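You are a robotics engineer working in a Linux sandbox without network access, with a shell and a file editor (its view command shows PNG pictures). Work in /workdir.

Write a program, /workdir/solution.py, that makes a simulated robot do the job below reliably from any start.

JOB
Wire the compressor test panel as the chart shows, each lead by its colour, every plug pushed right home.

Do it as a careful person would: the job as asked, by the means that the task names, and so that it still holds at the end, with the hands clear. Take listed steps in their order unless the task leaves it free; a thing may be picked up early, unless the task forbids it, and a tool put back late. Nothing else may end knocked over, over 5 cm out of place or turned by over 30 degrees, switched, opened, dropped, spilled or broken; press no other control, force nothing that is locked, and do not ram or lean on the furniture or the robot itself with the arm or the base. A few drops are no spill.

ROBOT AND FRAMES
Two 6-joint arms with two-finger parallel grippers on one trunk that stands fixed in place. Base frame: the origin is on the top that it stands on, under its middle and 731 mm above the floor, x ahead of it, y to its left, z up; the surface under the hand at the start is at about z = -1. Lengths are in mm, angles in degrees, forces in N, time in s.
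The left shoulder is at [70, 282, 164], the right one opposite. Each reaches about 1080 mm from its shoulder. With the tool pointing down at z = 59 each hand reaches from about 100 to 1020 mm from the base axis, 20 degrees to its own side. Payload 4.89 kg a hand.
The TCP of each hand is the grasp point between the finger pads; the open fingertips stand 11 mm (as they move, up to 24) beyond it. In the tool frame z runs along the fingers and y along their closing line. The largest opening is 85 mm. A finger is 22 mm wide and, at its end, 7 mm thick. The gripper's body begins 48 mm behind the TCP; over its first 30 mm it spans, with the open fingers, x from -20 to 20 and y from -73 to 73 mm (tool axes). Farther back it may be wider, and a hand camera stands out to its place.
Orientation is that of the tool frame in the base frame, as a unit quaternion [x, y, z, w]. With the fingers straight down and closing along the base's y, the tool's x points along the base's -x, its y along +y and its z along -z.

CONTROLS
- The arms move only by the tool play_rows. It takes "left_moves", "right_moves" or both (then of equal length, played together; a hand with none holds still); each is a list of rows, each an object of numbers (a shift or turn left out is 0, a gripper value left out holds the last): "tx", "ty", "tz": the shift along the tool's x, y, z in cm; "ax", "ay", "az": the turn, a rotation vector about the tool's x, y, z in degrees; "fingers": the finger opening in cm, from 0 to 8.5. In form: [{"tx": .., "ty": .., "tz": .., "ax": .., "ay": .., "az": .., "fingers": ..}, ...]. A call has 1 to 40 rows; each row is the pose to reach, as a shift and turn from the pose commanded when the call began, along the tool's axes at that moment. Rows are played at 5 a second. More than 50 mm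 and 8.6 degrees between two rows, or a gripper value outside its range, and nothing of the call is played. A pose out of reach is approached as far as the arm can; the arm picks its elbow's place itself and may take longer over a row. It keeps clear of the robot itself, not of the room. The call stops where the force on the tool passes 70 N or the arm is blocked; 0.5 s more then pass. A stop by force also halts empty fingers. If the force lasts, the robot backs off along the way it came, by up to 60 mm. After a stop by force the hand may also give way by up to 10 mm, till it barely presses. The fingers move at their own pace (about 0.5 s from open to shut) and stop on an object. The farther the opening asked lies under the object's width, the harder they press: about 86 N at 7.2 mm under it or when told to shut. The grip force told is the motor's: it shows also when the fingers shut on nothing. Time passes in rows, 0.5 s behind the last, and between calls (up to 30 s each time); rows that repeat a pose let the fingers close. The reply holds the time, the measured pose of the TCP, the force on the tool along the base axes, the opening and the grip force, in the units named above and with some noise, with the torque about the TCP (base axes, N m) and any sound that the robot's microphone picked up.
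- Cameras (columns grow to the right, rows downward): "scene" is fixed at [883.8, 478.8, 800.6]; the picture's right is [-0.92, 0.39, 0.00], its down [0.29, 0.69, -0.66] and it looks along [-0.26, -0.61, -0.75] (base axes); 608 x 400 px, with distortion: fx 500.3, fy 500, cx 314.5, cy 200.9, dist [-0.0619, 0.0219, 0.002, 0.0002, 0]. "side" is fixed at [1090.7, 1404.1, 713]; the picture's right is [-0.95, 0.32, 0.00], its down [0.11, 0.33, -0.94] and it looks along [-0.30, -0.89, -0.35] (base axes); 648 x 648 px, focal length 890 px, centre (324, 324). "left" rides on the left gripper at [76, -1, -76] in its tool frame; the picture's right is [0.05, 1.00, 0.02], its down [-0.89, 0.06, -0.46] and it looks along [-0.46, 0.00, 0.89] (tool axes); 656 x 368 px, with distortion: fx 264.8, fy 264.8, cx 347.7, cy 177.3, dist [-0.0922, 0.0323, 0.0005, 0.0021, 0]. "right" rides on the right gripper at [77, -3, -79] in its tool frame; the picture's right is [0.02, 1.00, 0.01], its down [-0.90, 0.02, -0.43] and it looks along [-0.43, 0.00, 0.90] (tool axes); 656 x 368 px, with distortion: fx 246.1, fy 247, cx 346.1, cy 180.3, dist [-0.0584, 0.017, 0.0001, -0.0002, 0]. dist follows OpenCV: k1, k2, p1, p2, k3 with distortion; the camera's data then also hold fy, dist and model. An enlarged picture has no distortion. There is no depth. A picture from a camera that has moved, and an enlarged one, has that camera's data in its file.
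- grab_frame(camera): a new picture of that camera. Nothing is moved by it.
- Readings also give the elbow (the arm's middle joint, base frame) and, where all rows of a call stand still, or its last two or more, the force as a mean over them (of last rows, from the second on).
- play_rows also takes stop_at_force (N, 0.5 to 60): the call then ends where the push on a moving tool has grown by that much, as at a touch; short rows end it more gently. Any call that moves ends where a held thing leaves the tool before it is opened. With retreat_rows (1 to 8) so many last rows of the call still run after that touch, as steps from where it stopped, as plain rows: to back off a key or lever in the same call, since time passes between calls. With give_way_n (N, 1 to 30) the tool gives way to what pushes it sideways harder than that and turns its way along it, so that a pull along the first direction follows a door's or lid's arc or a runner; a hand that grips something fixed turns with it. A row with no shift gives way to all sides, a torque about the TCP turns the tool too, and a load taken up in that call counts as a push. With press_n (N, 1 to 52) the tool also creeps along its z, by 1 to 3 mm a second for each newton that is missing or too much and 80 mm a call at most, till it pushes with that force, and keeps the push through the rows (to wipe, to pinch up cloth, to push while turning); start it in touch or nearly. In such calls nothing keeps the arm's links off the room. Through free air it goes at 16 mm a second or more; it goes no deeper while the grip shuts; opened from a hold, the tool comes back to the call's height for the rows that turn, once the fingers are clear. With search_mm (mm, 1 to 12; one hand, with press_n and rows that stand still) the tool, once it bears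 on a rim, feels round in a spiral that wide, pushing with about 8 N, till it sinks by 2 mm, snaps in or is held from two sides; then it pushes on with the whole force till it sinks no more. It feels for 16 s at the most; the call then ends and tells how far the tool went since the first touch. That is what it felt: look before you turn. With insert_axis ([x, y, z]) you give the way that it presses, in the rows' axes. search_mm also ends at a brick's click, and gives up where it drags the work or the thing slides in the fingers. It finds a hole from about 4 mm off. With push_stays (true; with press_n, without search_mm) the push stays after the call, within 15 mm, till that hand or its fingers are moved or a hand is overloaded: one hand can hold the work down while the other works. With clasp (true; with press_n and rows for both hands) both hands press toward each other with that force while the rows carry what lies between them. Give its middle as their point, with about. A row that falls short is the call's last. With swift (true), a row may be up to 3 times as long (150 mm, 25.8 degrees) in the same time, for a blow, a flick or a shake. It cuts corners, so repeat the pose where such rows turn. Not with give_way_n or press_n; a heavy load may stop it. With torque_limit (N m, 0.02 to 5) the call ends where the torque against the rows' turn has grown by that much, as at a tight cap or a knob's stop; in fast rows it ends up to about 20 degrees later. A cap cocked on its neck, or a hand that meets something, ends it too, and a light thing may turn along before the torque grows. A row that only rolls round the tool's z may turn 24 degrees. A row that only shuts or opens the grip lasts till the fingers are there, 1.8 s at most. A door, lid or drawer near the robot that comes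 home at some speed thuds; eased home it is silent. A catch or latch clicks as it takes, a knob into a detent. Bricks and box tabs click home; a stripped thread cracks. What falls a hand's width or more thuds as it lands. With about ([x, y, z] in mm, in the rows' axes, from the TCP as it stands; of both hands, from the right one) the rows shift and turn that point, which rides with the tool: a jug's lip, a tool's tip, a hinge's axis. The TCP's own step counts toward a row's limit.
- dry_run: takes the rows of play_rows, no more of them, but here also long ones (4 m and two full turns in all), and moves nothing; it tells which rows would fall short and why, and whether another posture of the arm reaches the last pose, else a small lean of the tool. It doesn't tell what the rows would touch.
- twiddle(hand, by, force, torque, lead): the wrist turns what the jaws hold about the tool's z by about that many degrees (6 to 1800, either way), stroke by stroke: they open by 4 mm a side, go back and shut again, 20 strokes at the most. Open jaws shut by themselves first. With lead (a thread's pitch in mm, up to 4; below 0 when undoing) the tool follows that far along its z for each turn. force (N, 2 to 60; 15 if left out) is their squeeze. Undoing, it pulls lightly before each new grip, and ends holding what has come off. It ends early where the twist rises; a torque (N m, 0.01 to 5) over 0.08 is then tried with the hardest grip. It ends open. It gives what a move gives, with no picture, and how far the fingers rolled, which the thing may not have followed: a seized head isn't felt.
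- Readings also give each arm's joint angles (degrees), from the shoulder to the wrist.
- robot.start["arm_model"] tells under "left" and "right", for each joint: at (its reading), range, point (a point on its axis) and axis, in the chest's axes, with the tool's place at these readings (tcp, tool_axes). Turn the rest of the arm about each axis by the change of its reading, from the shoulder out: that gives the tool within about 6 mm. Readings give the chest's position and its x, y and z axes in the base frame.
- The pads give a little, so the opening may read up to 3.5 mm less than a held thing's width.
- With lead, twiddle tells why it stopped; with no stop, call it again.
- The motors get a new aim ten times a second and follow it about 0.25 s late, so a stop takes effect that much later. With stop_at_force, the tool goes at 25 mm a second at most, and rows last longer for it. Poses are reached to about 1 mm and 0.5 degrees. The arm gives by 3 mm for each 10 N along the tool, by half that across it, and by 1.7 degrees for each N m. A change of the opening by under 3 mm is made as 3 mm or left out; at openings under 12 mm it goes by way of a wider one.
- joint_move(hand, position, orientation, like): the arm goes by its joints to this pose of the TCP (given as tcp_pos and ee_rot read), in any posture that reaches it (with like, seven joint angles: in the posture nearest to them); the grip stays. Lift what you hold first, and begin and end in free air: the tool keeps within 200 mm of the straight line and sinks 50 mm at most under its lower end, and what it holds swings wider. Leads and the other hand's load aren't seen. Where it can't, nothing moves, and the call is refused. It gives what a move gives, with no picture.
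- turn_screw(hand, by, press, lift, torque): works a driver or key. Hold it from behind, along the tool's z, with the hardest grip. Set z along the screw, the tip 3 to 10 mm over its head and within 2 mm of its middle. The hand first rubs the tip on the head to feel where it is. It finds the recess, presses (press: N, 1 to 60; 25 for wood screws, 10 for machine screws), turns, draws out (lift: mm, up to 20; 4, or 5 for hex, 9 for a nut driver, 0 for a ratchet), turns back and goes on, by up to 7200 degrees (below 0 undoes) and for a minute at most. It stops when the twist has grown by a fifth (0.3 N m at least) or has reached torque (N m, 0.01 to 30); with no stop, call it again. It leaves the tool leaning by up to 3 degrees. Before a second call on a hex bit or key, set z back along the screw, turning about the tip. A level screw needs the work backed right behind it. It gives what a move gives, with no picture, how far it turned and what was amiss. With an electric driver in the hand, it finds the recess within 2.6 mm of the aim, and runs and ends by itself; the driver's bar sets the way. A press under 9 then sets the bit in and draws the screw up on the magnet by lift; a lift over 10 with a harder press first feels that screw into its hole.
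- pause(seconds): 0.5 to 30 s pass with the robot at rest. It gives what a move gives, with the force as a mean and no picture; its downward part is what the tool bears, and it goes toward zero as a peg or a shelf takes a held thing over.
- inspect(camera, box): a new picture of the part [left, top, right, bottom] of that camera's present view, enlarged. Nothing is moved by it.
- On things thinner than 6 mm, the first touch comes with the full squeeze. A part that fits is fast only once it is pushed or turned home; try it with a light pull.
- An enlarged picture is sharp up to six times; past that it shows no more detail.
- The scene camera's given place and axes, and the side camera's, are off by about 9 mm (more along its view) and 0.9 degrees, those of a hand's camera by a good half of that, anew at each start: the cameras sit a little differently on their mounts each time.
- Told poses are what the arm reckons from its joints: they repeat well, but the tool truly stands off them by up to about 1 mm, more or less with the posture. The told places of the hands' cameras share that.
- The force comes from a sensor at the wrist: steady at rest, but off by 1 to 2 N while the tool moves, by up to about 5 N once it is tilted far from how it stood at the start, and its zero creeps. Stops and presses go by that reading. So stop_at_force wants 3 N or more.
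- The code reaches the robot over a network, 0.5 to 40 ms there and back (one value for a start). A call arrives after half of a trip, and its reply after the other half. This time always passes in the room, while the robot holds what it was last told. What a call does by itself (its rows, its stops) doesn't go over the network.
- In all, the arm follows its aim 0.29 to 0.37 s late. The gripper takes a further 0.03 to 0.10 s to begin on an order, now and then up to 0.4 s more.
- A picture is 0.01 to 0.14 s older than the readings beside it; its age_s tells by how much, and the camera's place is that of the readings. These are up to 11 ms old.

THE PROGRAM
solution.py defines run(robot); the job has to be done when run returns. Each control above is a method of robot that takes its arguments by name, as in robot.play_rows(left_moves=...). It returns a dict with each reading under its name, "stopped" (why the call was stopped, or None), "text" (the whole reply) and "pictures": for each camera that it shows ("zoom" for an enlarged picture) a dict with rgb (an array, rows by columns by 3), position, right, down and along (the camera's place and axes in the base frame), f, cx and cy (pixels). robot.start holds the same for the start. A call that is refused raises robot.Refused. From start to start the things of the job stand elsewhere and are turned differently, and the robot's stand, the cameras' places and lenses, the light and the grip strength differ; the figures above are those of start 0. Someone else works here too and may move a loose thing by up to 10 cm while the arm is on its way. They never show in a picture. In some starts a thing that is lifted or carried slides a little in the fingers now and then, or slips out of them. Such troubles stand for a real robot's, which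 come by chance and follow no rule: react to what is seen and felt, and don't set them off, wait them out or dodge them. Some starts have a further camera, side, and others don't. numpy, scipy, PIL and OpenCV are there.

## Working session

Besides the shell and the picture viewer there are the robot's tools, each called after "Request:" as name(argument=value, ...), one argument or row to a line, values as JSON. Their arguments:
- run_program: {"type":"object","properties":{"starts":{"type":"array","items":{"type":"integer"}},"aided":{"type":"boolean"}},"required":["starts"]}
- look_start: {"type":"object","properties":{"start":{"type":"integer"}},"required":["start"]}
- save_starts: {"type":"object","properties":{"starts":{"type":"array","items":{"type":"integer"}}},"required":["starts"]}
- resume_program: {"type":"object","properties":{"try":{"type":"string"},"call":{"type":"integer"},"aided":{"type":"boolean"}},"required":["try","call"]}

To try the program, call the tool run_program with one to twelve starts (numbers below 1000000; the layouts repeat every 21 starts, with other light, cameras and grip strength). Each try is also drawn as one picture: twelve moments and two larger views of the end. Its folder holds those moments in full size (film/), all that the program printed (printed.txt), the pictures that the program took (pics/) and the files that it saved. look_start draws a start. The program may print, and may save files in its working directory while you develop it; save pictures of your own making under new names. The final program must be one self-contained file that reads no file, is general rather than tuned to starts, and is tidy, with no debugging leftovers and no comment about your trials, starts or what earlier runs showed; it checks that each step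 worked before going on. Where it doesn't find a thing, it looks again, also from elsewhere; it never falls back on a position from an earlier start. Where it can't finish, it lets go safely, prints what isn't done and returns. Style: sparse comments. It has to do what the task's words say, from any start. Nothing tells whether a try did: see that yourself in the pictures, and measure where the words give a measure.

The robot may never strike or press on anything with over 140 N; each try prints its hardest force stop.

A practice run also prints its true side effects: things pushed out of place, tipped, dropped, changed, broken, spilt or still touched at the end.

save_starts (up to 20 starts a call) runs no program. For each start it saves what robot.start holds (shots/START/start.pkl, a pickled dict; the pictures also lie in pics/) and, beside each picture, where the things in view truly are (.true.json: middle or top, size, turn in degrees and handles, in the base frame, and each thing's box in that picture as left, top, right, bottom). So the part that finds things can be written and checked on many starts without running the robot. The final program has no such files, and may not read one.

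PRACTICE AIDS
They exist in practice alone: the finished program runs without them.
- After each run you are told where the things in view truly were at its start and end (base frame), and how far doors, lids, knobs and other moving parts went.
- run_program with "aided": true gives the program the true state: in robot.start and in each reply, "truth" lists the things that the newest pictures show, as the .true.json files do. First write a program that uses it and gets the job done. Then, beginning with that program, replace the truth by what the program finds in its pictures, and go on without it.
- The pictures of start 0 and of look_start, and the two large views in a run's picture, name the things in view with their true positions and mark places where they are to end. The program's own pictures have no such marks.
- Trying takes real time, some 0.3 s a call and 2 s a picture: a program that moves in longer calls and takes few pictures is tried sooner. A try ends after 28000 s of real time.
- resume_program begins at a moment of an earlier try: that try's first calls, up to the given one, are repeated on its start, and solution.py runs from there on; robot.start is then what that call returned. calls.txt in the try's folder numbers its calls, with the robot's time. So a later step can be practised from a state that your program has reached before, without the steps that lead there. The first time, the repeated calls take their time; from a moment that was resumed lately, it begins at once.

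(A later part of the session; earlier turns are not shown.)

```bash
cd /workdir && cat build.sh && wc -l src/* && cat src/80_job.py
```

```text
#!/bin/bash
# build.sh dev [extra files] | final
cd /workdir
if [ "$1" = final ]; then cat src/[1-9]*.py | grep -v '#D$' > solution.py
else shift; cat src/[1-9]*.py src/05_debug.txt "$@" > solution.py; fi
python -c "import ast;ast.parse(open('solution.py').read())" && wc -l solution.py
    17 src/05_debug.txt
   132 src/10_core.py
   189 src/20_marks.py
   122 src/30_arm.py
   235 src/40_rig.py
   288 src/50_plugs.py
   166 src/60_setup.py
   197 src/70_work.py
   116 src/75_plan.py
   479 src/80_job.py
  1941 total


# ------------------------------------------------------------------ the job

Grasp = namedtuple("Grasp", "cost move plug thing pose opening")
LOOKOUTS = (OVERHEAD, ((150, 200, 300), (110, 170, -35), -30), ((170, 90, 200), (60, 60, -35), -150))
LANDING = (14, 6, 3.5, 2, 0.7, -0.6, -2, -4, -6)
GIVE = np.array([0.15, 0.15, 0.3])
HOME_GAP = 1.6
MOST_MOVES, MOST_SETBACKS = 48, 12


class Job:
    def __init__(self, rig, wiring):
        self.rig, self.wiring, self.scale = rig, wiring, rig.panel.scale
        self.planner, self.pushes = Planner(rig, wiring), {}
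        self.home, self.half_in = set(), {}
        self.loose, self.views, self.mirages, self.bad_grasps, self.lanes = [], [], [], [], [0]
        self.misses = Counter()

    def open_sockets(self, colour):
        return [k for k in self.planner.sockets[colour] if k not in self.home and k not in self.half_in]

    def across(self, points):
        return self.rig.panel.local(points)[..., 1]

    def work(self):
        setbacks = 0
        for _ in range(MOST_MOVES):
            try:
                self.survey()
                if self.half_in:
                    self.push_again(*self.half_in.popitem())
                elif self.loose:
                    self.fetch(self.next_moves())
                else:
                    return
                setbacks = 0
            except Failed as problem:
                log('FAILED', problem)  #D
                setbacks += 1
                if setbacks > MOST_SETBACKS:
                    raise
                print("Trying again:", problem)
                let_go(self.rig)

    # looking

    def survey(self):
        """Look from above, and from elsewhere while plugs are missing."""
        rig, self.views = self.rig, []
        extent = {hand: max(SIDE[hand] * y for y in self.lanes) for hand in HANDS}
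        for post in LOOKOUTS:
            usual = post is OVERHEAD
            take_posts(rig, post, {hand: np.clip(extent[hand] - 290, 0, 150) * usual for hand in HANDS})
            if any(holds(rig, hand) for hand in HANDS):
                raise Failed("a lead is still in the fingers")
            strips = [(hand, ys) for hand in HANDS for ys in ((-70, 270), (-270, 70), (190, 520))
                      if ys[0] < 0 or not usual or extent[hand] > 230]
            regions = [rig.panel.at([(x, SIDE[hand] * y, -35) for x in (-45, 190 if usual else 280) for y in ys])
                       for hand, ys in strips]
            pictures = [rig.shoot(hand, region) for (hand, _), region in zip(strips, regions)]
            if usual:
                self.follow_panel(pictures)
            self.views += [View(p, region.mean(0), self.scale) for p, region in zip(pictures, regions)]
            dump('survey', views=pictures, home=set(self.home), mids=[r.mean(0) for r in regions])  #D
            all_seated = self.check_sockets(post is LOOKOUTS[-1])
            if self.count_plugs() and all_seated:
                break
        self.lanes = [0] + [self.across(plug.centre) for plug in self.loose]

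    def follow_panel(self, pictures):
        rig, doubt = self.rig, [15, 15, 0.05, 4, 0.0003]
        panel, agreeing = fit_frame(pictures, PANEL_LABELS, rig.panel, doubt, (12, 4))
        if agreeing < 10:
            wide = [rig.shoot(hand) for hand in HANDS]
            guess = locate_panel(wide, rig.panel, [self.scale]) or rig.panel
            panel, agreeing = fit_frame(pictures + wide, PANEL_LABELS, guess, doubt, (12, 4))
        if agreeing < 20 or norm(panel.vector() - rig.panel.vector()) > 0.7: log('panel', agreeing, panel.vector() - rig.panel.vector())  #D
        if agreeing < 5:
            raise Failed("the panel was lost from sight")
        rig.panel = panel
        if norm((panel.vector() - self.planner.panel.vector()) * [1, 1, 1, 3, 0]) > 8:
            self.planner, self.pushes = Planner(rig, self.wiring), {}

    def check_sockets(self, last_look):
        """Note which plugs are home or half in; False while one that was pushed in doesn't show."""
        self.half_in, all_seen = {}, True
        for socket, colour in enumerate(self.wiring):
            plug, gap = seated_plug(self.views, self.rig.panel, socket)
            if socket in self.home and (plug.score < 0.45 or abs(gap) > 1 or plug.colour != colour) or socket not in self.home and plug.score > 0.25: log('  seat', TERMINALS[socket], plug.colour, plug.score, gap)  #D
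            if plug.score > 0.25 if socket in self.home else plug.score > 0.5 and plug.colour == colour:
                if gap < HOME_GAP + self.misses[socket]:
                    self.home.add(socket)
                else:
                    self.home.discard(socket)
                    self.half_in[socket] = gap
            elif last_look:
                self.home.discard(socket)
            elif socket in self.home:
                all_seen = False
        return all_seen

    def count_plugs(self):
        """Keep the best seen loose plugs of each colour; True if each open lead shows one clearly."""
        found = find_plugs(self.views, self.rig.panel, self.seats())
        for plug in found:
            plug.score -= 0.15 * sum(p.colour == plug.colour and overlap(p, plug) for p in self.mirages)
        found = sorted((plug for plug in found if plug.score > 0.3), key=lambda plug: -plug.score)
        self.loose, clear = [], True
        for colour in filter(self.open_sockets, COLOURS):
            ends = [plug for plug in found if plug.colour == colour][:len(self.open_sockets(colour))]
            self.loose += ends[:1] + [plug for plug in ends[1:]
                                      if plug.score > min(0.35 + norm(plug.centre - ends[0].centre) / 700, 0.62)]
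            clear &= bool(ends) and ends[0].score > 0.55
        log('loose', *['%s%s%.2f(%d,%d,%d,%d)' % ('' if p in self.loose else '~', p.colour[:3], p.score, *self.rig.panel.local(p.centre), wrap(np.degrees(np.arctan2(-p.way[1], -p.way[0])) - self.rig.panel.yaw)) for p in found if p in self.loose or p.score > 0.5])  #D
        return clear

    def seats(self):
        return [seat(self.rig.panel, socket) for socket in (*self.home, *self.half_in)]

    def clutter(self, plug, close_views=None):
        others = [other for other in self.loose if other is not plug] + self.seats()
        heights = np.arange(2, 42, 3) if close_views else [2]
        return Clutter(close_views or self.views, heights, others, self.scale)

    # choosing

    def loops(self):
        return [colour for colour in set(self.wiring) if not self.open_sockets(colour)]

    def next_moves(self):
        """The moves worth making with the lead whose turn it is."""
        leads = {}
        for plug in self.loose:
            leads[plug.colour] = np.append(leads.get(plug.colour, []), self.across(plug.centre))
        fresh = {colour: ys for colour, ys in leads.items() if len(self.open_sockets(colour)) == 2}
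        begun = min(leads.keys() - fresh.keys(), key=self.misses.__getitem__, default=None)
        if begun and (self.misses[begun] < 5 or not fresh):
            return self.planner.finishings(begun, *self.open_sockets(begun), self.loops(), leads)
        return self.planner.openings(set(self.wiring) - fresh.keys(), fresh, self.misses)

    def push_cost(self, move, pitch):
        key = (move.hand, move.socket, pitch)
        if key not in self.pushes:
            self.pushes[key] = plan_push(self.rig, move.hand, move.socket, in_hand(self.scale, pitch))[0]
        return max(self.pushes[key] - self.planner.push[move.hand][move.socket], 0)

    def choose_grasp(self, moves, plugs):
        """The best move with its grasp; plugs are (plug, pieces of its cable, clutter)."""
        options = []
        for move, (plug, cable, clutter) in itertools.product(moves, plugs):
            ways = [(0, plug, pitch) for pitch in PITCHES]
            if move.socket is None:
                ways += [(0, plug, pitch) for pitch in ROUGH_PITCHES]
                ways += [(120, piece, pitch) for piece in cable for pitch in (0, -20)]
            options += [(move.cost + extra + 0.06 * pitch ** 2 - 2 * min(pitch, 0) + 500 * max(0.75 - plug.score, 0),
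                         move, plug, thing, pitch, clutter) for extra, thing, pitch in ways]
        best, known = Grasp(NEVER, *[None] * 5), {}
        for cost, move, plug, thing, pitch, clutter in sorted(options, key=lambda option: option[0]):
            if cost + 15 > best.cost:
                break
            if (key := (move.hand, thing, pitch)) not in known:
                known[key] = plan_grasp(self.rig, move.hand, thing, GIRTH if thing is plug else CORD + 3, pitch,
                                        clutter, self.bad_grasps, best.cost - cost)
            if known[key] and (cost := cost + known[key][0]) < best.cost:
                cost += 0 if move.socket is None or pitch == 0 else self.push_cost(move, pitch)
                if cost < best.cost:
                    best = Grasp(cost, move, plug, thing, *known[key][1:])
                    note = (pitch, 'plug' if thing is plug else 'cable', known[key][0])  #D
        if best.move is None:
            raise Failed(f"the {moves[0].colour} lead is out of reach")
        log('  grasp', int(best.cost), *best.move[1:], self.rig.panel.local(best.thing.centre).astype(int), *note, best.pose[3:].astype(int), best.opening)  #D
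        return best

    def free_spot(self, hand, held, x, y):
        """Tool pose that lays what is held down in the open, close to (x, y) in the panel's frame."""
        rig, poses, costs = self.rig, [], []
        clutter = Clutter(self.views, [2], [p for p in self.loose if p.colour != held.colour], self.scale)
        for dx, dy, yaw in itertools.product((0, 25, -20, 55), range(-90, 91, 15), (0, -25, 25)):
            poses.append(grasp_pose(laid(rig.panel, x + dx, y + dy, yaw), held))
            costs.append(3 * abs(dy) + abs(dx) + abs(yaw) + clutter.cost(poses[-1], 20) / 2
                         + np.interp(y + dy, LANES, self.planner.blocked(None, self.loops(), {}), NEVER, NEVER))
        index, _ = rig.choose(hand, poses, np.array(costs), least=3)
        if index is None:
            raise Failed("no place to lay a plug down")
        return poses[index]

    # handling

    def fetch(self, moves):
        rig, colour = self.rig, moves[0].colour
        self.misses[colour] += 1
        ends = [plug for plug in self.loose if plug.colour == colour]
        first = self.choose_grasp(moves, [(plug, [Plug(colour, plug.at(-50), plug.way)], self.clutter(plug))
                                          for plug in ends])
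        hand = first.move.hand
        views = self.look_closer(hand, first.plug, first.pose)
        plug = close_plug(views, rig.panel, first.plug)
        if plug is None:
            self.mirages.append(first.plug)
            raise Failed(f"a {colour} plug is not where it was seen")
        cable = trace_cable(views, plug, self.scale)[1:]
        for piece in cable:
            piece.centre = lying_at(rig.panel, *rig.panel.local(piece.centre)[:2])
        grasp = self.choose_grasp([move for move in moves if move.hand == hand],
                                  [(plug, cable, self.clutter(first.plug, views))])
        move = grasp.move
        self.bad_grasps.append(grasp.pose)
        held = self.grip(hand, grasp)
        self.lanes += [move.place, move.landing or 0]
        if move.landing is not None:
            mate = next((end for end in ends if end is not first.plug), plug)
            shorter = norm(grasp.thing.centre - plug.centre) + 0.7 * slope(held.way)
            self.hoist(hand, mate, move.landing, shorter, self.entangled(ends) or grasp.thing is not plug)
        if move.socket is not None and self.wire(hand, held, move.socket):
            self.misses, self.bad_grasps = Counter({socket: self.misses[socket] for socket in self.home}), []
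        else:
            self.lay_down(hand, self.free_spot(hand, held, 80 + norm(grasp.thing.centre - plug.centre), move.place))
            self.misses[colour] -= 0.7

    def entangled(self, plugs):
        ys = self.across(np.concatenate([plug.at(np.array([0, -60])) for plug in plugs]))
        return any(nearness(ys, self.planner.span(colour), 15).any() for colour in self.loops())

    def approach(self, hand, way, then=(), fingers=None, **options):
        """Take one hand along a way while the other gives it room, also for the poses that follow."""
        rig, other = self.rig, OTHER[hand]
        wait = waiting_pose(rig, other, rig.aim[other], [*way[::-1 - len(way) // 6], *then])
        return rig.travel({hand: way, other: [wait]}, None if fingers is None else {hand: fingers}, **options)

    def look_closer(self, hand, plug, grasp):
        rig = self.rig
        aside, above = hover_poses(rig, hand, plug, grasp)
        region = plug.at(-15) + 58 * np.array([OUT, -OUT, ACROSS, -ACROSS]) @ rot("z", grasp[3]).T
        self.approach(hand, [aside], [above, grasp], 0, rest=2)
        pictures = [rig.shoot(hand, region)]
        rig.travel({hand: [above]})
        pictures.append(rig.shoot(hand, region))
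        dump('hover', views=pictures, plug=plug)  #D
        return [View(picture, plug.centre, self.scale) for picture in pictures]

    def grip(self, hand, grasp):
        """Shut the fingers on the plug or its cable; returns that in the tool's frame."""
        rig, (*_, plug, thing, pose, opening) = self.rig, grasp
        self.approach(hand, [raised(pose, 70), raised(pose, 45)], [pose], opening, carrying=hand)
        rig.settle(hand)
        stopped = rig.move(hand, pose, stride=5, stop_at_force=13)
        short = rig.measured(hand)[2] - pose[2]
        if stopped or short > 1.5: log('  landed', rig.measured(hand) - rig.unwound(hand, pose), rig.force(hand), rig.opening(hand))  #D
        if short < (5 if stopped else 12):
            rig.move(hand, raised(pose, short + 0.3 if rig.force(hand)[2] > 3 else 0), fingers=0, rest=1)
            width = rig.opening(hand) / self.scale
            log('  shut', width, rig.force(hand))  #D
            if abs(width - GIRTH) < 1.1 if thing is plug else 0.2 * CORD < width < 1.6 * CORD:
                here = rig.measured(hand)
                centre, way = np.array([thing.centre - here[:3], thing.way]) @ tool_axes(here) * [1, 0, 1]
                return Plug(plug.colour, centre, unit(way))
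        dump('missed', views=[rig.shoot(c, plug.centre + 45 * np.r_[np.eye(3), -np.eye(3)]) for c in (hand, 'scene')])  #D
        rig.move(hand, rig.measured(hand), fingers=opening + 3, rest=1)
        rig.move(hand, raised(pose, 60), stride=5, stop_at_force=8)
        raise Failed(f"the fingers did not get hold of the {plug.colour} lead")

    def check_hold(self, hand):
        if not holds(self.rig, hand):
            raise Failed("a lead slipped out of the fingers")

    def lift_toward(self, hand, goal):
        """Waypoints that take a held plug up and clear of the panel."""
        rig, here = self.rig, self.rig.aim[hand]
        up = raised(here, max(rig.panel.origin[2] + 50 - here[2], 0))
        out = up + np.r_[rig.panel.axes @ OUT * max(60 - rig.panel.local(up[:3])[0], 0), 0, 0, 0]
        options = out + np.outer((0, 0.15, 0.3, 0.6), rig.unwound(hand, goal) - out)
        return [here + (up - here) * 0.4, options[np.argmax(rig.room(hand, options) > 3)]]

    def hoist(self, hand, mate, lane, shorter, warily):
        """Lift the held lead clear of the others and land its free plug in the lane."""
        rig = self.rig
        x, y, _ = rig.panel.local(mate.centre)
        for nearer in np.linspace(y, lane, 6):
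            points = [(np.clip(x - 20, 40, 110), nearer, z) for z in (290, TRANSIT)] + list(TOUCHDOWN + lane * ACROSS)
            poses, costs = carrying_poses(rig, hand, points - shorter * UP)
            if np.isfinite(costs).all():
                break
        else:
            raise Failed(f"the {mate.colour} lead cannot be lifted clear")
        poses = rig.unwound(hand, poses)
        lift = self.lift_toward(hand, poses[0])
        log('  hoist', int(y), int(nearer), int(shorter), warily, poses[:, 4:].round().astype(int).tolist())  #D
        way = np.r_[lift, stepped(lift[-1], poses[:1], 35), stepped(poses[0], poses[1:2], 14)]
        if self.approach(hand, way, carrying=hand, rest=0, steady=True, **{"stop_at_force": 6} if warily else {}):
            rig.move(hand, *lift[::-1])
            raise Failed(f"the {mate.colour} lead is caught")
        self.check_hold(hand)
        for way in (stepped(poses[1], poses[2:3], 35), stepped(poses[2], poses[3:], 20)):
            self.approach(hand, way, poses[2:], carrying=hand, rest=0, steady=True)
            self.check_hold(hand)

    def lay_down(self, hand, pose):
        rig = self.rig
        self.approach(hand, self.lift_toward(hand, raised(pose, 60)) + [raised(pose, 60), raised(pose, 14)],
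                      [pose], carrying=hand, rest=0)
        rig.move(hand, raised(pose, -4), stride=4, stop_at_force=5)
        log('  laid', rig.panel.local(pose[:3]), rig.measured(hand)[2] - pose[2], rig.opening(hand))  #D
        self.lanes.append(self.across(pose[:3]))
        let_go(rig)

    def hold_panel(self, hand, way, down, fingers=None):
        """Take the hand along its way, while the other one comes down on the panel and presses."""
        rig, other = self.rig, OTHER[hand]
        wait = waiting_pose(rig, other, raised(down, 90), way)
        landing = [shifted(down, -45 * UP)] + [raised(down, height) for height in LANDING]
        stopped = rig.travel({hand: way, other: [wait] * (len(way) - 1) + landing}, fingers, rest=0, carrying=hand)
        axes = tool_axes(down)
        for _ in range(3):
            force = rig.force(other)
            log('  press', force, (rig.aim[other] - down)[:3], (rig.measured(other) - rig.unwound(other, down)))  #D
            if stopped or not 4 < force[2] < 36:
                break
            deeper = shifted(rig.aim[other], GIVE * ((force - 48 * UP) @ axes))
            stopped = rig.move(other, deeper, stride=2.5)
        return not stopped and rig.force(other)[2] > 25

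    def wire(self, hand, held, socket):
        """Carry the plug to its socket and push it in; False if it is still in the fingers."""
        rig, other = self.rig, OTHER[hand]
        for attempt in range(3):
            _, roll, down = plan_push(rig, hand, socket, held, self.home & {socket - 1, socket + 1})
            if down is None:
                break
            ready = ready_pose(rig.panel, socket, held, roll)
            holding = self.hold_panel(hand, ([] if attempt else self.lift_toward(hand, ready)) + [ready], down)
            self.check_hold(hand)
            seen, panel = self.look_at_held(hand, held), self.panel_near(hand, socket)
            held = seen if seen.score > 0.45 else held
            pose = socket_pose(rig.panel, socket, held, 0, roll)
            sits_well = held.centre[0] < 17 and held.centre[2] < FINGERTIP
            has_room = min(finger_room(rig.panel, socket, held, roll) - 0.3, rig.room(hand, pose)[0],
                           rig.apart(hand, pose, down)[0]) > 0
            if not (sits_well and has_room): log('  cannot', finger_room(rig.panel, socket, held, roll), held.centre, rig.room(hand, pose)[0], rig.apart(hand, pose, down)[0])  #D
            if holding and panel and held is seen and sits_well and has_room:
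                if self.insert(hand, panel, socket, held, roll):
                    self.release(hand)
                    return True
                sits_well = False
            rig.travel({hand: [ready], other: [raised(down, 10), shifted(down, -60 * UP)]}, rest=0)
            if not sits_well:
                break
        return False

    def look_at_held(self, hand, held):
        here = self.rig.measured(hand)
        centre = here[:3] + tool_axes(here) @ held.centre
        picture = self.rig.shoot(hand, centre + 34 * np.array([OUT, -OUT]) @ tool_axes(here).T)
        seen = held_plug(View(picture, centre, self.scale), here, held)  #D
        dump('held', views=[picture], held=held, hand=hand)  #D
        log('  held', seen.score, seen.centre - held.centre, slope(seen.way) - slope(held.way), here[3:].astype(int))  #D
        return held_plug(View(picture, centre, self.scale), here, held)

    def panel_near(self, hand, socket):
        """The panel as the hand's camera sees it from close by, or None."""
        rig = self.rig
        picture = rig.shoot(hand, panel_corners(rig.panel, SOCKET_Y[socket] - 60, SOCKET_Y[socket] + 60))
        panel, agreeing = fit_frame([picture], PANEL_LABELS, rig.panel, [8, 8, 0.05, 1.5, 0.0003], (9,))
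        if agreeing < 3 or norm(panel.vector() - rig.panel.vector()) > 1.2: log('  local', agreeing, panel.vector() - rig.panel.vector())  #D
        return panel if agreeing >= 2 else None

    def insert(self, hand, panel, socket, held, roll):
        rig = self.rig
        for rise in (0, 2.5, -2.5):
            far, near, home = (raised(socket_pose(panel, socket, held, gap, roll), rise)
                               for gap in (17, PIN * self.scale + 4, 0))
            rig.move(hand, far, near, stride=20)
            if norm(rig.force(hand)) < 6:
                rig.settle(hand)
            if self.push(hand, socket, home, 2.5):
                return True
        rig.move(hand, far, stride=10)
        return False

    def push(self, hand, socket, home, first):
        """Push ever harder toward the pose home; False if the pin bears on the face instead."""
        rig, asked, heard = self.rig, first, len(self.rig.sounds)
        outward = rig.panel.axes @ OUT
        for next_force in (30, 42, 52, 58, 58, 58):
            stopped = rig.move(hand, home + np.r_[outward * asked, 0, 0, 0], stride=2.5)
            gap, force = (rig.measured(hand) - home)[:3] @ outward, rig.force(hand) @ outward
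            log('  push', asked, (rig.measured(hand) - home)[:3] @ rig.panel.axes, rig.force(hand) @ rig.panel.axes, rig.force(OTHER[hand]) @ rig.panel.axes)  #D
            if any("snap" in sound for sound in rig.sounds[heard:]):
                self.home.add(socket)
                break
            if gap > PIN * self.scale - 2 and force > 18:
                return False
            if stopped or force > 54 or gap < -3:
                break
            asked -= np.clip(0.25 * (next_force - force), 0.5, 7)
        return True

    def release(self, hand):
        rig, other = self.rig, OTHER[hand]
        here, down = rig.measured(hand), rig.measured(other)
        rig.play({hand: [here] * 4}, {hand: np.array([0, 0, 1, 1]) * (GIRTH * self.scale + 5)})
        rig.travel({hand: [shifted(here, [-3, 0, -35]), shifted(here, [-8, 0, -80])],
                    other: [raised(down, 10), shifted(down, -80 * UP)]}, rest=0)

    def push_again(self, socket, gap):
        """Take a plug that is only partly in its socket and push it home."""
        rig = self.rig
        log('AGAIN', TERMINALS[socket], gap)  #D
        self.misses[socket] += 0.3
        plans = [(*plan_push(rig, hand, socket, held, self.home & {socket - 1, socket + 1}), hand, held)
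                 for hand in HANDS for held in (in_hand(self.scale, 0), in_hand(self.scale, 16))]
        _, roll, down, hand, held = min(plans, key=lambda plan: plan[0])
        if down is None:
            raise Failed(f"terminal {TERMINALS[socket]} is out of reach")
        pose = socket_pose(rig.panel, socket, held, gap, roll)
        way = [shifted(pose, -80 * UP), shifted(pose, -30 * UP)]
        if not self.hold_panel(hand, way, down, {hand: GIRTH * self.scale + 6}):
            raise Failed("the panel could not be held")
        rig.settle(hand)
        if not rig.move(hand, pose, stride=5, stop_at_force=8):
            rig.move(hand, pose, fingers=0, rest=1)
            if rig.opening(hand) > 0.8 * GIRTH * self.scale:
                self.push(hand, socket, socket_pose(rig.panel, socket, held, 0, roll), gap - 4)
        self.release(hand)


def holds(rig, hand):
    return rig.opening(hand) > 0.7 and rig.state[hand + "_gripper_force"] > 10


def let_go(rig):
    """Set down what a hand holds, and lift the hands off the work."""
    for hand in HANDS:
        if holds(rig, hand):
            here = rig.measured(hand)
            x, y, z = rig.panel.local(here[:3])
            if z > 5:
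                lowest = lying_at(rig.panel, x, y)[2] + FINGERTIP - DEPTH
                rig.move(hand, raised(here, lowest - here[2]), stride=5, stop_at_force=6)
                here = rig.measured(hand)
            # A plug that its cable pulls aside wedges between fingers that are only just open.
            widths = rig.opening(hand) + np.array([34, 24, 14, 6])
            free = [panel_distance(here[:3] + finger_outline(width) @ tool_axes(here).T, rig.panel).min() > 2
                    for width in widths]
            rig.play({hand: [raised(here, height) for height in (0, 0, 1, 3, 5, 8, 12, 18, 26)]},
                     {hand: np.minimum(padded(widths[::-1], 9), widths[np.argmax(free) if any(free) else -1])})
    rig.play({hand: stepped(pose, [raised(pose, max(rig.panel.origin[2] + 70 - pose[2], 25))])
              for hand, pose in rig.aim.items()})


def withdraw(rig):
    """Leave both hands high over the work, as far from the chart as they can be."""
    chosen = {}
    for hand in ("right", "left"):
        poses = np.array([(x, SIDE[hand] * y, rig.panel.origin[2] + z, 0, 0, 0) for x, y, z in
                          itertools.product(range(250, 551, 50), range(0, 401, 50), (220, 280, 340))])
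        costs = 0.05 * norm(poses - rig.aim[hand]) - np.minimum(rig.room(hand, poses), 90)
        index, _ = rig.choose(hand, poses, costs, chosen.values(), -10, 40)
        chosen[hand] = rig.aim[hand] if index is None else poses[index]
    rig.travel({hand: [pose] for hand, pose in chosen.items()}, dict.fromkeys(HANDS, 60), rest=2)
    log('withdrawn', [rig.room(hand, rig.aim[hand]) for hand in HANDS])  #D


def run(robot):
    rig, job = Rig(robot), None
    try:
        job = Job(rig, get_bearings(rig))
        job.work()
    except (Failed, robot.Refused) as problem:
        print("Stopped:", problem)
    try:
        if job:
            let_go(rig)
            withdraw(rig)
    except (Failed, robot.Refused) as problem:
        print("The hands could not be drawn back:", problem)
    undone = [name for socket, name in enumerate(TERMINALS) if not job or socket not in job.home]
    print("Not wired: " + ", ".join(undone) if undone else "All plugs are home.")
```

```bash
cd /workdir && cat src/70_work.py
```

```text
# ------------------------------------------------------ poses for the work

PITCHES = (0, 8, -6, 16, -12, 24, -20, 32)
ROUGH_PITCHES = (-30, -40, 42)
DEPTH = 5.0
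TRANSIT = 400.0
TOUCHDOWN = np.array([(30, 0, TRANSIT), (30, 0, 330), (130, 0, 270), (130, 0, 160)])


def in_hand(scale, pitch):
    """Where a plug sits in the tool's frame when the hand is pitched toward its cable."""
    sin, cos = np.sin(np.radians(pitch)), np.cos(np.radians(pitch))
    way = np.array([cos, 0, sin])
    tip = (DEPTH - 11 * abs(sin)) / cos
    nose = 11 * cos + tip * sin + max(8 - pitch / 4, 4.5) if pitch >= 0 else 19 - pitch / 2.7
    ahead = nose - BODY * scale / 2 if pitch in PITCHES else 8 * np.sign(-pitch)
    return Plug(None, UP * (FINGERTIP - tip) + way * ahead, way)


def raised(pose, height):
    return pose + [0, 0, height, 0, 0, 0]


def shifted(pose, along_tool):
    return pose + np.r_[tool_axes(pose) @ along_tool, 0, 0, 0]


def slope(way):
    return np.degrees(np.arcsin(way[2]))


def laid(panel, x, y, yaw=0):
    return Plug(None, lying_at(panel, x, y), panel.axes @ rot("z", yaw) @ -OUT)


def seat(panel, socket):
    return Plug(None, panel.drawn([BODY / 2, SOCKET_Y[socket], 0]), -panel.axes @ OUT, 0.6)


def grasp_pose(plug, held, twist=0.0, roll=0.0, aside=0.0):
    """Tool poses that have the plug where held says, but for a twist, a roll and a shift aside."""
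    heading = np.degrees(np.arctan2(-plug.way[1], -plug.way[0]))
    twist, roll, aside = (values[..., None] for values in np.broadcast_arrays(twist, roll, aside))
    axes = turn((heading + twist) * UP) @ turn(roll * OUT) @ DOWN @ rot("y", slope(plug.way) + slope(held.way))
    return pose_of(plug.centre - np.einsum("...ij,...j", axes, held.centre - ACROSS * aside), axes)


def socket_pose(panel, socket, held, gap, roll):
    """Tool pose with the held plug in line with the socket, its body gap short of the face."""
    axes = panel.axes @ rot("x", roll) @ DOWN @ rot("y", slope(held.way))
    centre = panel.at([gap + BODY * panel.scale / 2, SOCKET_Y[socket] * panel.scale, 0])
    return pose_of(centre - axes @ held.centre, axes)


def ready_pose(panel, socket, held, roll):
    return shifted(socket_pose(panel, socket, held, 20, roll), -34 * UP)


def backing_poses(panel, socket):
    """Poses with the shut fingertips against the panel's back behind the socket, and their costs."""
    roll, pitch, yaw, y = np.array(list(itertools.product(
        range(-40, 41, 10), range(-32, 1, 8), range(-120, 121, 30), SOCKET_Y[socket] + np.arange(-18, 19, 9)))).T
    axes = turn(np.c_[roll, pitch, 0 * y]) @ turn(np.outer(yaw, UP)) @ DOWN
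    outline = finger_outline(0)
    tips, shanks = (outline[part] @ axes.transpose(0, 2, 1) for part in (outline[:, 2] > 9, outline[:, 2] < -4))
    touching = tips[range(len(y)), tips[..., 0].argmax(1)]
    places = np.outer(y, ACROSS) * panel.scale - touching
    places[:, 1] += (touching - tips.mean(1))[:, 1] / 2
    block = np.abs(BLOCK_Y - SOCKET_Y[socket]).argmin()
    places += [-BLOCK_DEPTH[block] * panel.scale, 0, 3]
    fits = ((np.abs((places + touching)[:, 1] / panel.scale - BLOCK_Y[block]) < BLOCK_HALF[block] - 5)
            & (panel_distance(panel.at(places[:, None] + shanks), panel).min(1) > 1.5))
    costs = 0.1 * (y - SOCKET_Y[socket]) ** 2 + 0.03 * (roll ** 2 + pitch ** 2) + 40 * axes[:, 0, 1] ** 2
    return pose_of(panel.at(places), panel.axes @ axes)[fits], costs[fits]


def fingers_at(pose, opening):
    return pose[:3] + finger_outline(opening) @ tool_axes(pose).T


def finger_room(panel, socket, held, roll):
    """How far the fingers are from the panel once the plug is home."""
    return panel_distance(fingers_at(socket_pose(panel, socket, held, 0, roll), GIRTH * panel.scale), panel).min()


def plan_push(rig, hand, socket, held, neighbours=()):
    """Cost, the pushing hand's roll and the other hand's pose on the panel for a socket."""
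    panel, best = rig.panel, (np.inf, None, None)
    poses, costs = backing_poses(panel, socket)
    for roll in -SIDE[hand] * np.array([10, 0, 20, 30, 40, -10]):
        push = [socket_pose(panel, socket, held, gap, roll) for gap in (-2, 18)]
        push.append(ready_pose(panel, socket, held, roll))
        fingers = panel.local(fingers_at(push[0], GIRTH * panel.scale + 4))[:, 1:] / panel.scale
        squeeze = sum(max(7 - norm(fingers - [SOCKET_Y[k], 0]).min(), 0) for k in neighbours)
        own = (0.06 * roll ** 2 + 12 * squeeze ** 2 + crowding(rig.room(hand, push).min(), 4)
               + crowding(10 * finger_room(panel, socket, held, roll), 5))
        if own < best[0]:
            index, cost = rig.choose(OTHER[hand], poses, costs, push, 4, 4, best[0] - own)
            if index is not None:
                best = (own + cost, roll, poses[index])
    return best


class Clutter:
    """What lies in the way of fingers that come down: known plugs, and edges in the views."""

    def __init__(self, views, heights, plugs, scale):
        self.views, self.heights = views, np.array(heights)
        along, radii = np.array([(17, 2), (14, 2), (8, 5.3), (4, 5), (0, 5), (-4, 5), (-8, 5.3),
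                                 (-14, 3), (-18, 2), (-22, 1.5), (-26, 1.5)]).T * scale
        self.balls = np.reshape([plug.at(along) for plug in plugs], (-1, 3))
        self.radii = np.tile(radii, len(plugs))

    def cost(self, pose, opening):
        soles = finger_soles(opening)
        points = pose[:3] + soles @ tool_axes(pose).T
        near = norm(self.balls - pose[:3]) < 80
        offsets = points[:, None] - self.balls[near]
        offsets[..., 2] = np.maximum(offsets[..., 2], 0)
        sunk = np.max(self.radii[near] + 2 - norm(offsets), initial=0)
        columns = points[soles[:, 2] > 10, None] + self.heights[:, None] * UP
        return 14 * sunk ** 2 + 3 * occupied(self.views, columns).max(1).sum()


def plan_grasp(rig, hand, thing, girth, pitch, clutter, failed, bound):
    """Cost, pose and opening of the freest grasp with this pitch, or None if it costs over bound."""
    turns = np.array(list(itertools.product(range(-40, 41, 10), (0, -8, 8))))
    gaps = np.array(list(itertools.product((4, 2.6, 1.5), repeat=2)))
    options, best = [], None
    for back in (0, 4, -3):
        held = in_hand(rig.panel.scale, pitch)
        held.centre = held.at(back)
        poses = grasp_pose(thing, held, turns[:, :1], turns[:, 1:], (gaps[:, 1] - gaps[:, 0]) / 2)
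        room = np.minimum(rig.room(hand, poses[:, 0]), rig.room(hand, raised(poses[:, 0], 45)))
        costs = 8 * abs(back) + np.abs(turns) @ [1.2, 9] + 0.03 * turns[:, 0] ** 2 + crowding(room, 3)
        costs = costs[:, None] + np.sum(40 / gaps ** 2, 1)
        for pose in failed:
            costs += 250 * np.maximum(1 - norm((poses - pose) * [1, 1, 1, 0.3, 0.3, 0.3]) / 25, 0)
        openings = girth * rig.panel.scale + 22 * np.tan(np.radians(np.abs(turns[:, :1]))) + gaps.sum(1)
        options += zip(costs.ravel(), poses.reshape(-1, 6), openings.ravel())
    for cost, pose, opening in sorted(options, key=lambda option: option[0])[:150]:
        if cost >= bound:
            break
        cost += 2 * crowding(8 * panel_distance(fingers_at(pose, opening), rig.panel).min(), 8)
        if cost < bound and (cost := cost + clutter.cost(pose, opening)) < bound:
            best, bound = (cost, pose, opening), cost - 5
    return best


def hover_poses(rig, hand, plug, grasp):
    """Two poses to look at the plug from: a little aside, and nearly straight above it."""
    options = np.array(list(itertools.product((-55, -25), (0, 55, -55), (-105, -140), *[range(-36, 37, 12)] * 2)))
    poses = np.c_[0 * options[:, :3], np.full(len(options), grasp[3]), options[:, 3:]]
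    poses[:, :3] = plug.centre + np.einsum("nij,nj->ni", tool_axes(poses), options[:, :3])
    eyes = poses[:, :3] + tool_axes(poses) @ rig.mount[hand][0]
    costs = (options[:, :3] @ [1, 0, -1] + 0.1 * norm(options[:, 3:]) ** 2
             + np.maximum(40 - rig.panel.local(eyes)[:, 0], 0))
    above, _ = rig.choose(hand, poses, costs + 2 * np.abs(options[:, 1]), least=3)
    if above is None:
        raise Failed(f"no place to look at a {plug.colour} plug from")
    baseline = 200 * norm(np.cross(unit(eyes - plug.centre), unit(eyes[above] - plug.centre)))
    aside, _ = rig.choose(hand, poses, costs + 3 * np.abs(baseline - 55), least=3)
    return poses[aside], poses[above]


def carrying_poses(rig, hand, points):
    """Poses that dangle a lead over points (x, y, height), leaning as the reach needs, and their costs."""
    leans = np.array(list(itertools.product(range(-45, 46, 15), (0, -15, -30))))
    axes = rig.panel.axes @ turn(leans[:, 1:] * ACROSS) @ turn(leans[:, :1] * OUT) @ DOWN
    offsets = pose_of((DEPTH - FINGERTIP) * axes[:, :, 2] + 0.7 * leans[:, 1:] * UP, axes)
    poses = np.concatenate([offsets + np.r_[lying_at(rig.panel, x, y) + UP * z, 0, 0, 0] for x, y, z in points])
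    room = np.minimum(rig.room(hand, poses), rig.room(hand, raised(poses, 20)))
    costs = crowding(room, 6).reshape(len(points), -1) + leans ** 2 @ [0.02, 0.08]
    return poses.reshape(*costs.shape, 6)[range(len(points)), costs.argmin(1)], costs.min(1)


def waiting_pose(rig, hand, goal, others):
    """A pose near goal that is clear of all the other hand's poses."""
    side, level = SIDE[hand], rig.panel.origin[2]
    poses = np.array([(x, side * y, level + z, *goal[3:] * [1, share, share]) for x, y, z, share in
                      itertools.product(range(200, 561, 60), range(-120, 601, 45), (145, 225, 325), (0, 1))])
    over_work = np.abs(rig.panel.local(poses[:, :3])[:, 1]) < 400
    poses = np.r_[[goal], poses[over_work | (poses[:, 2] > level + 300)]]
    index, _ = rig.choose(hand, poses, 0.3 * norm(poses - goal), others, 4, 15)
    if index is None:
        raise Failed(f"no place to wait for the {hand} hand")
    return poses[index]


def elbow_room(rig, hand, poses):
    """Clearance of each pose from the other arm, once that is out of the way."""
    other = OTHER[hand]
    waits = np.array([(x, SIDE[other] * y, rig.panel.origin[2] + 325, 0, 0, 0)
                      for x in (260, 500) for y in (150, 375, 600)])
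    return np.max([rig.apart(hand, poses, wait) for wait in waits[np.argsort(-rig.room(other, waits))[:4]]], 0) - 15
```

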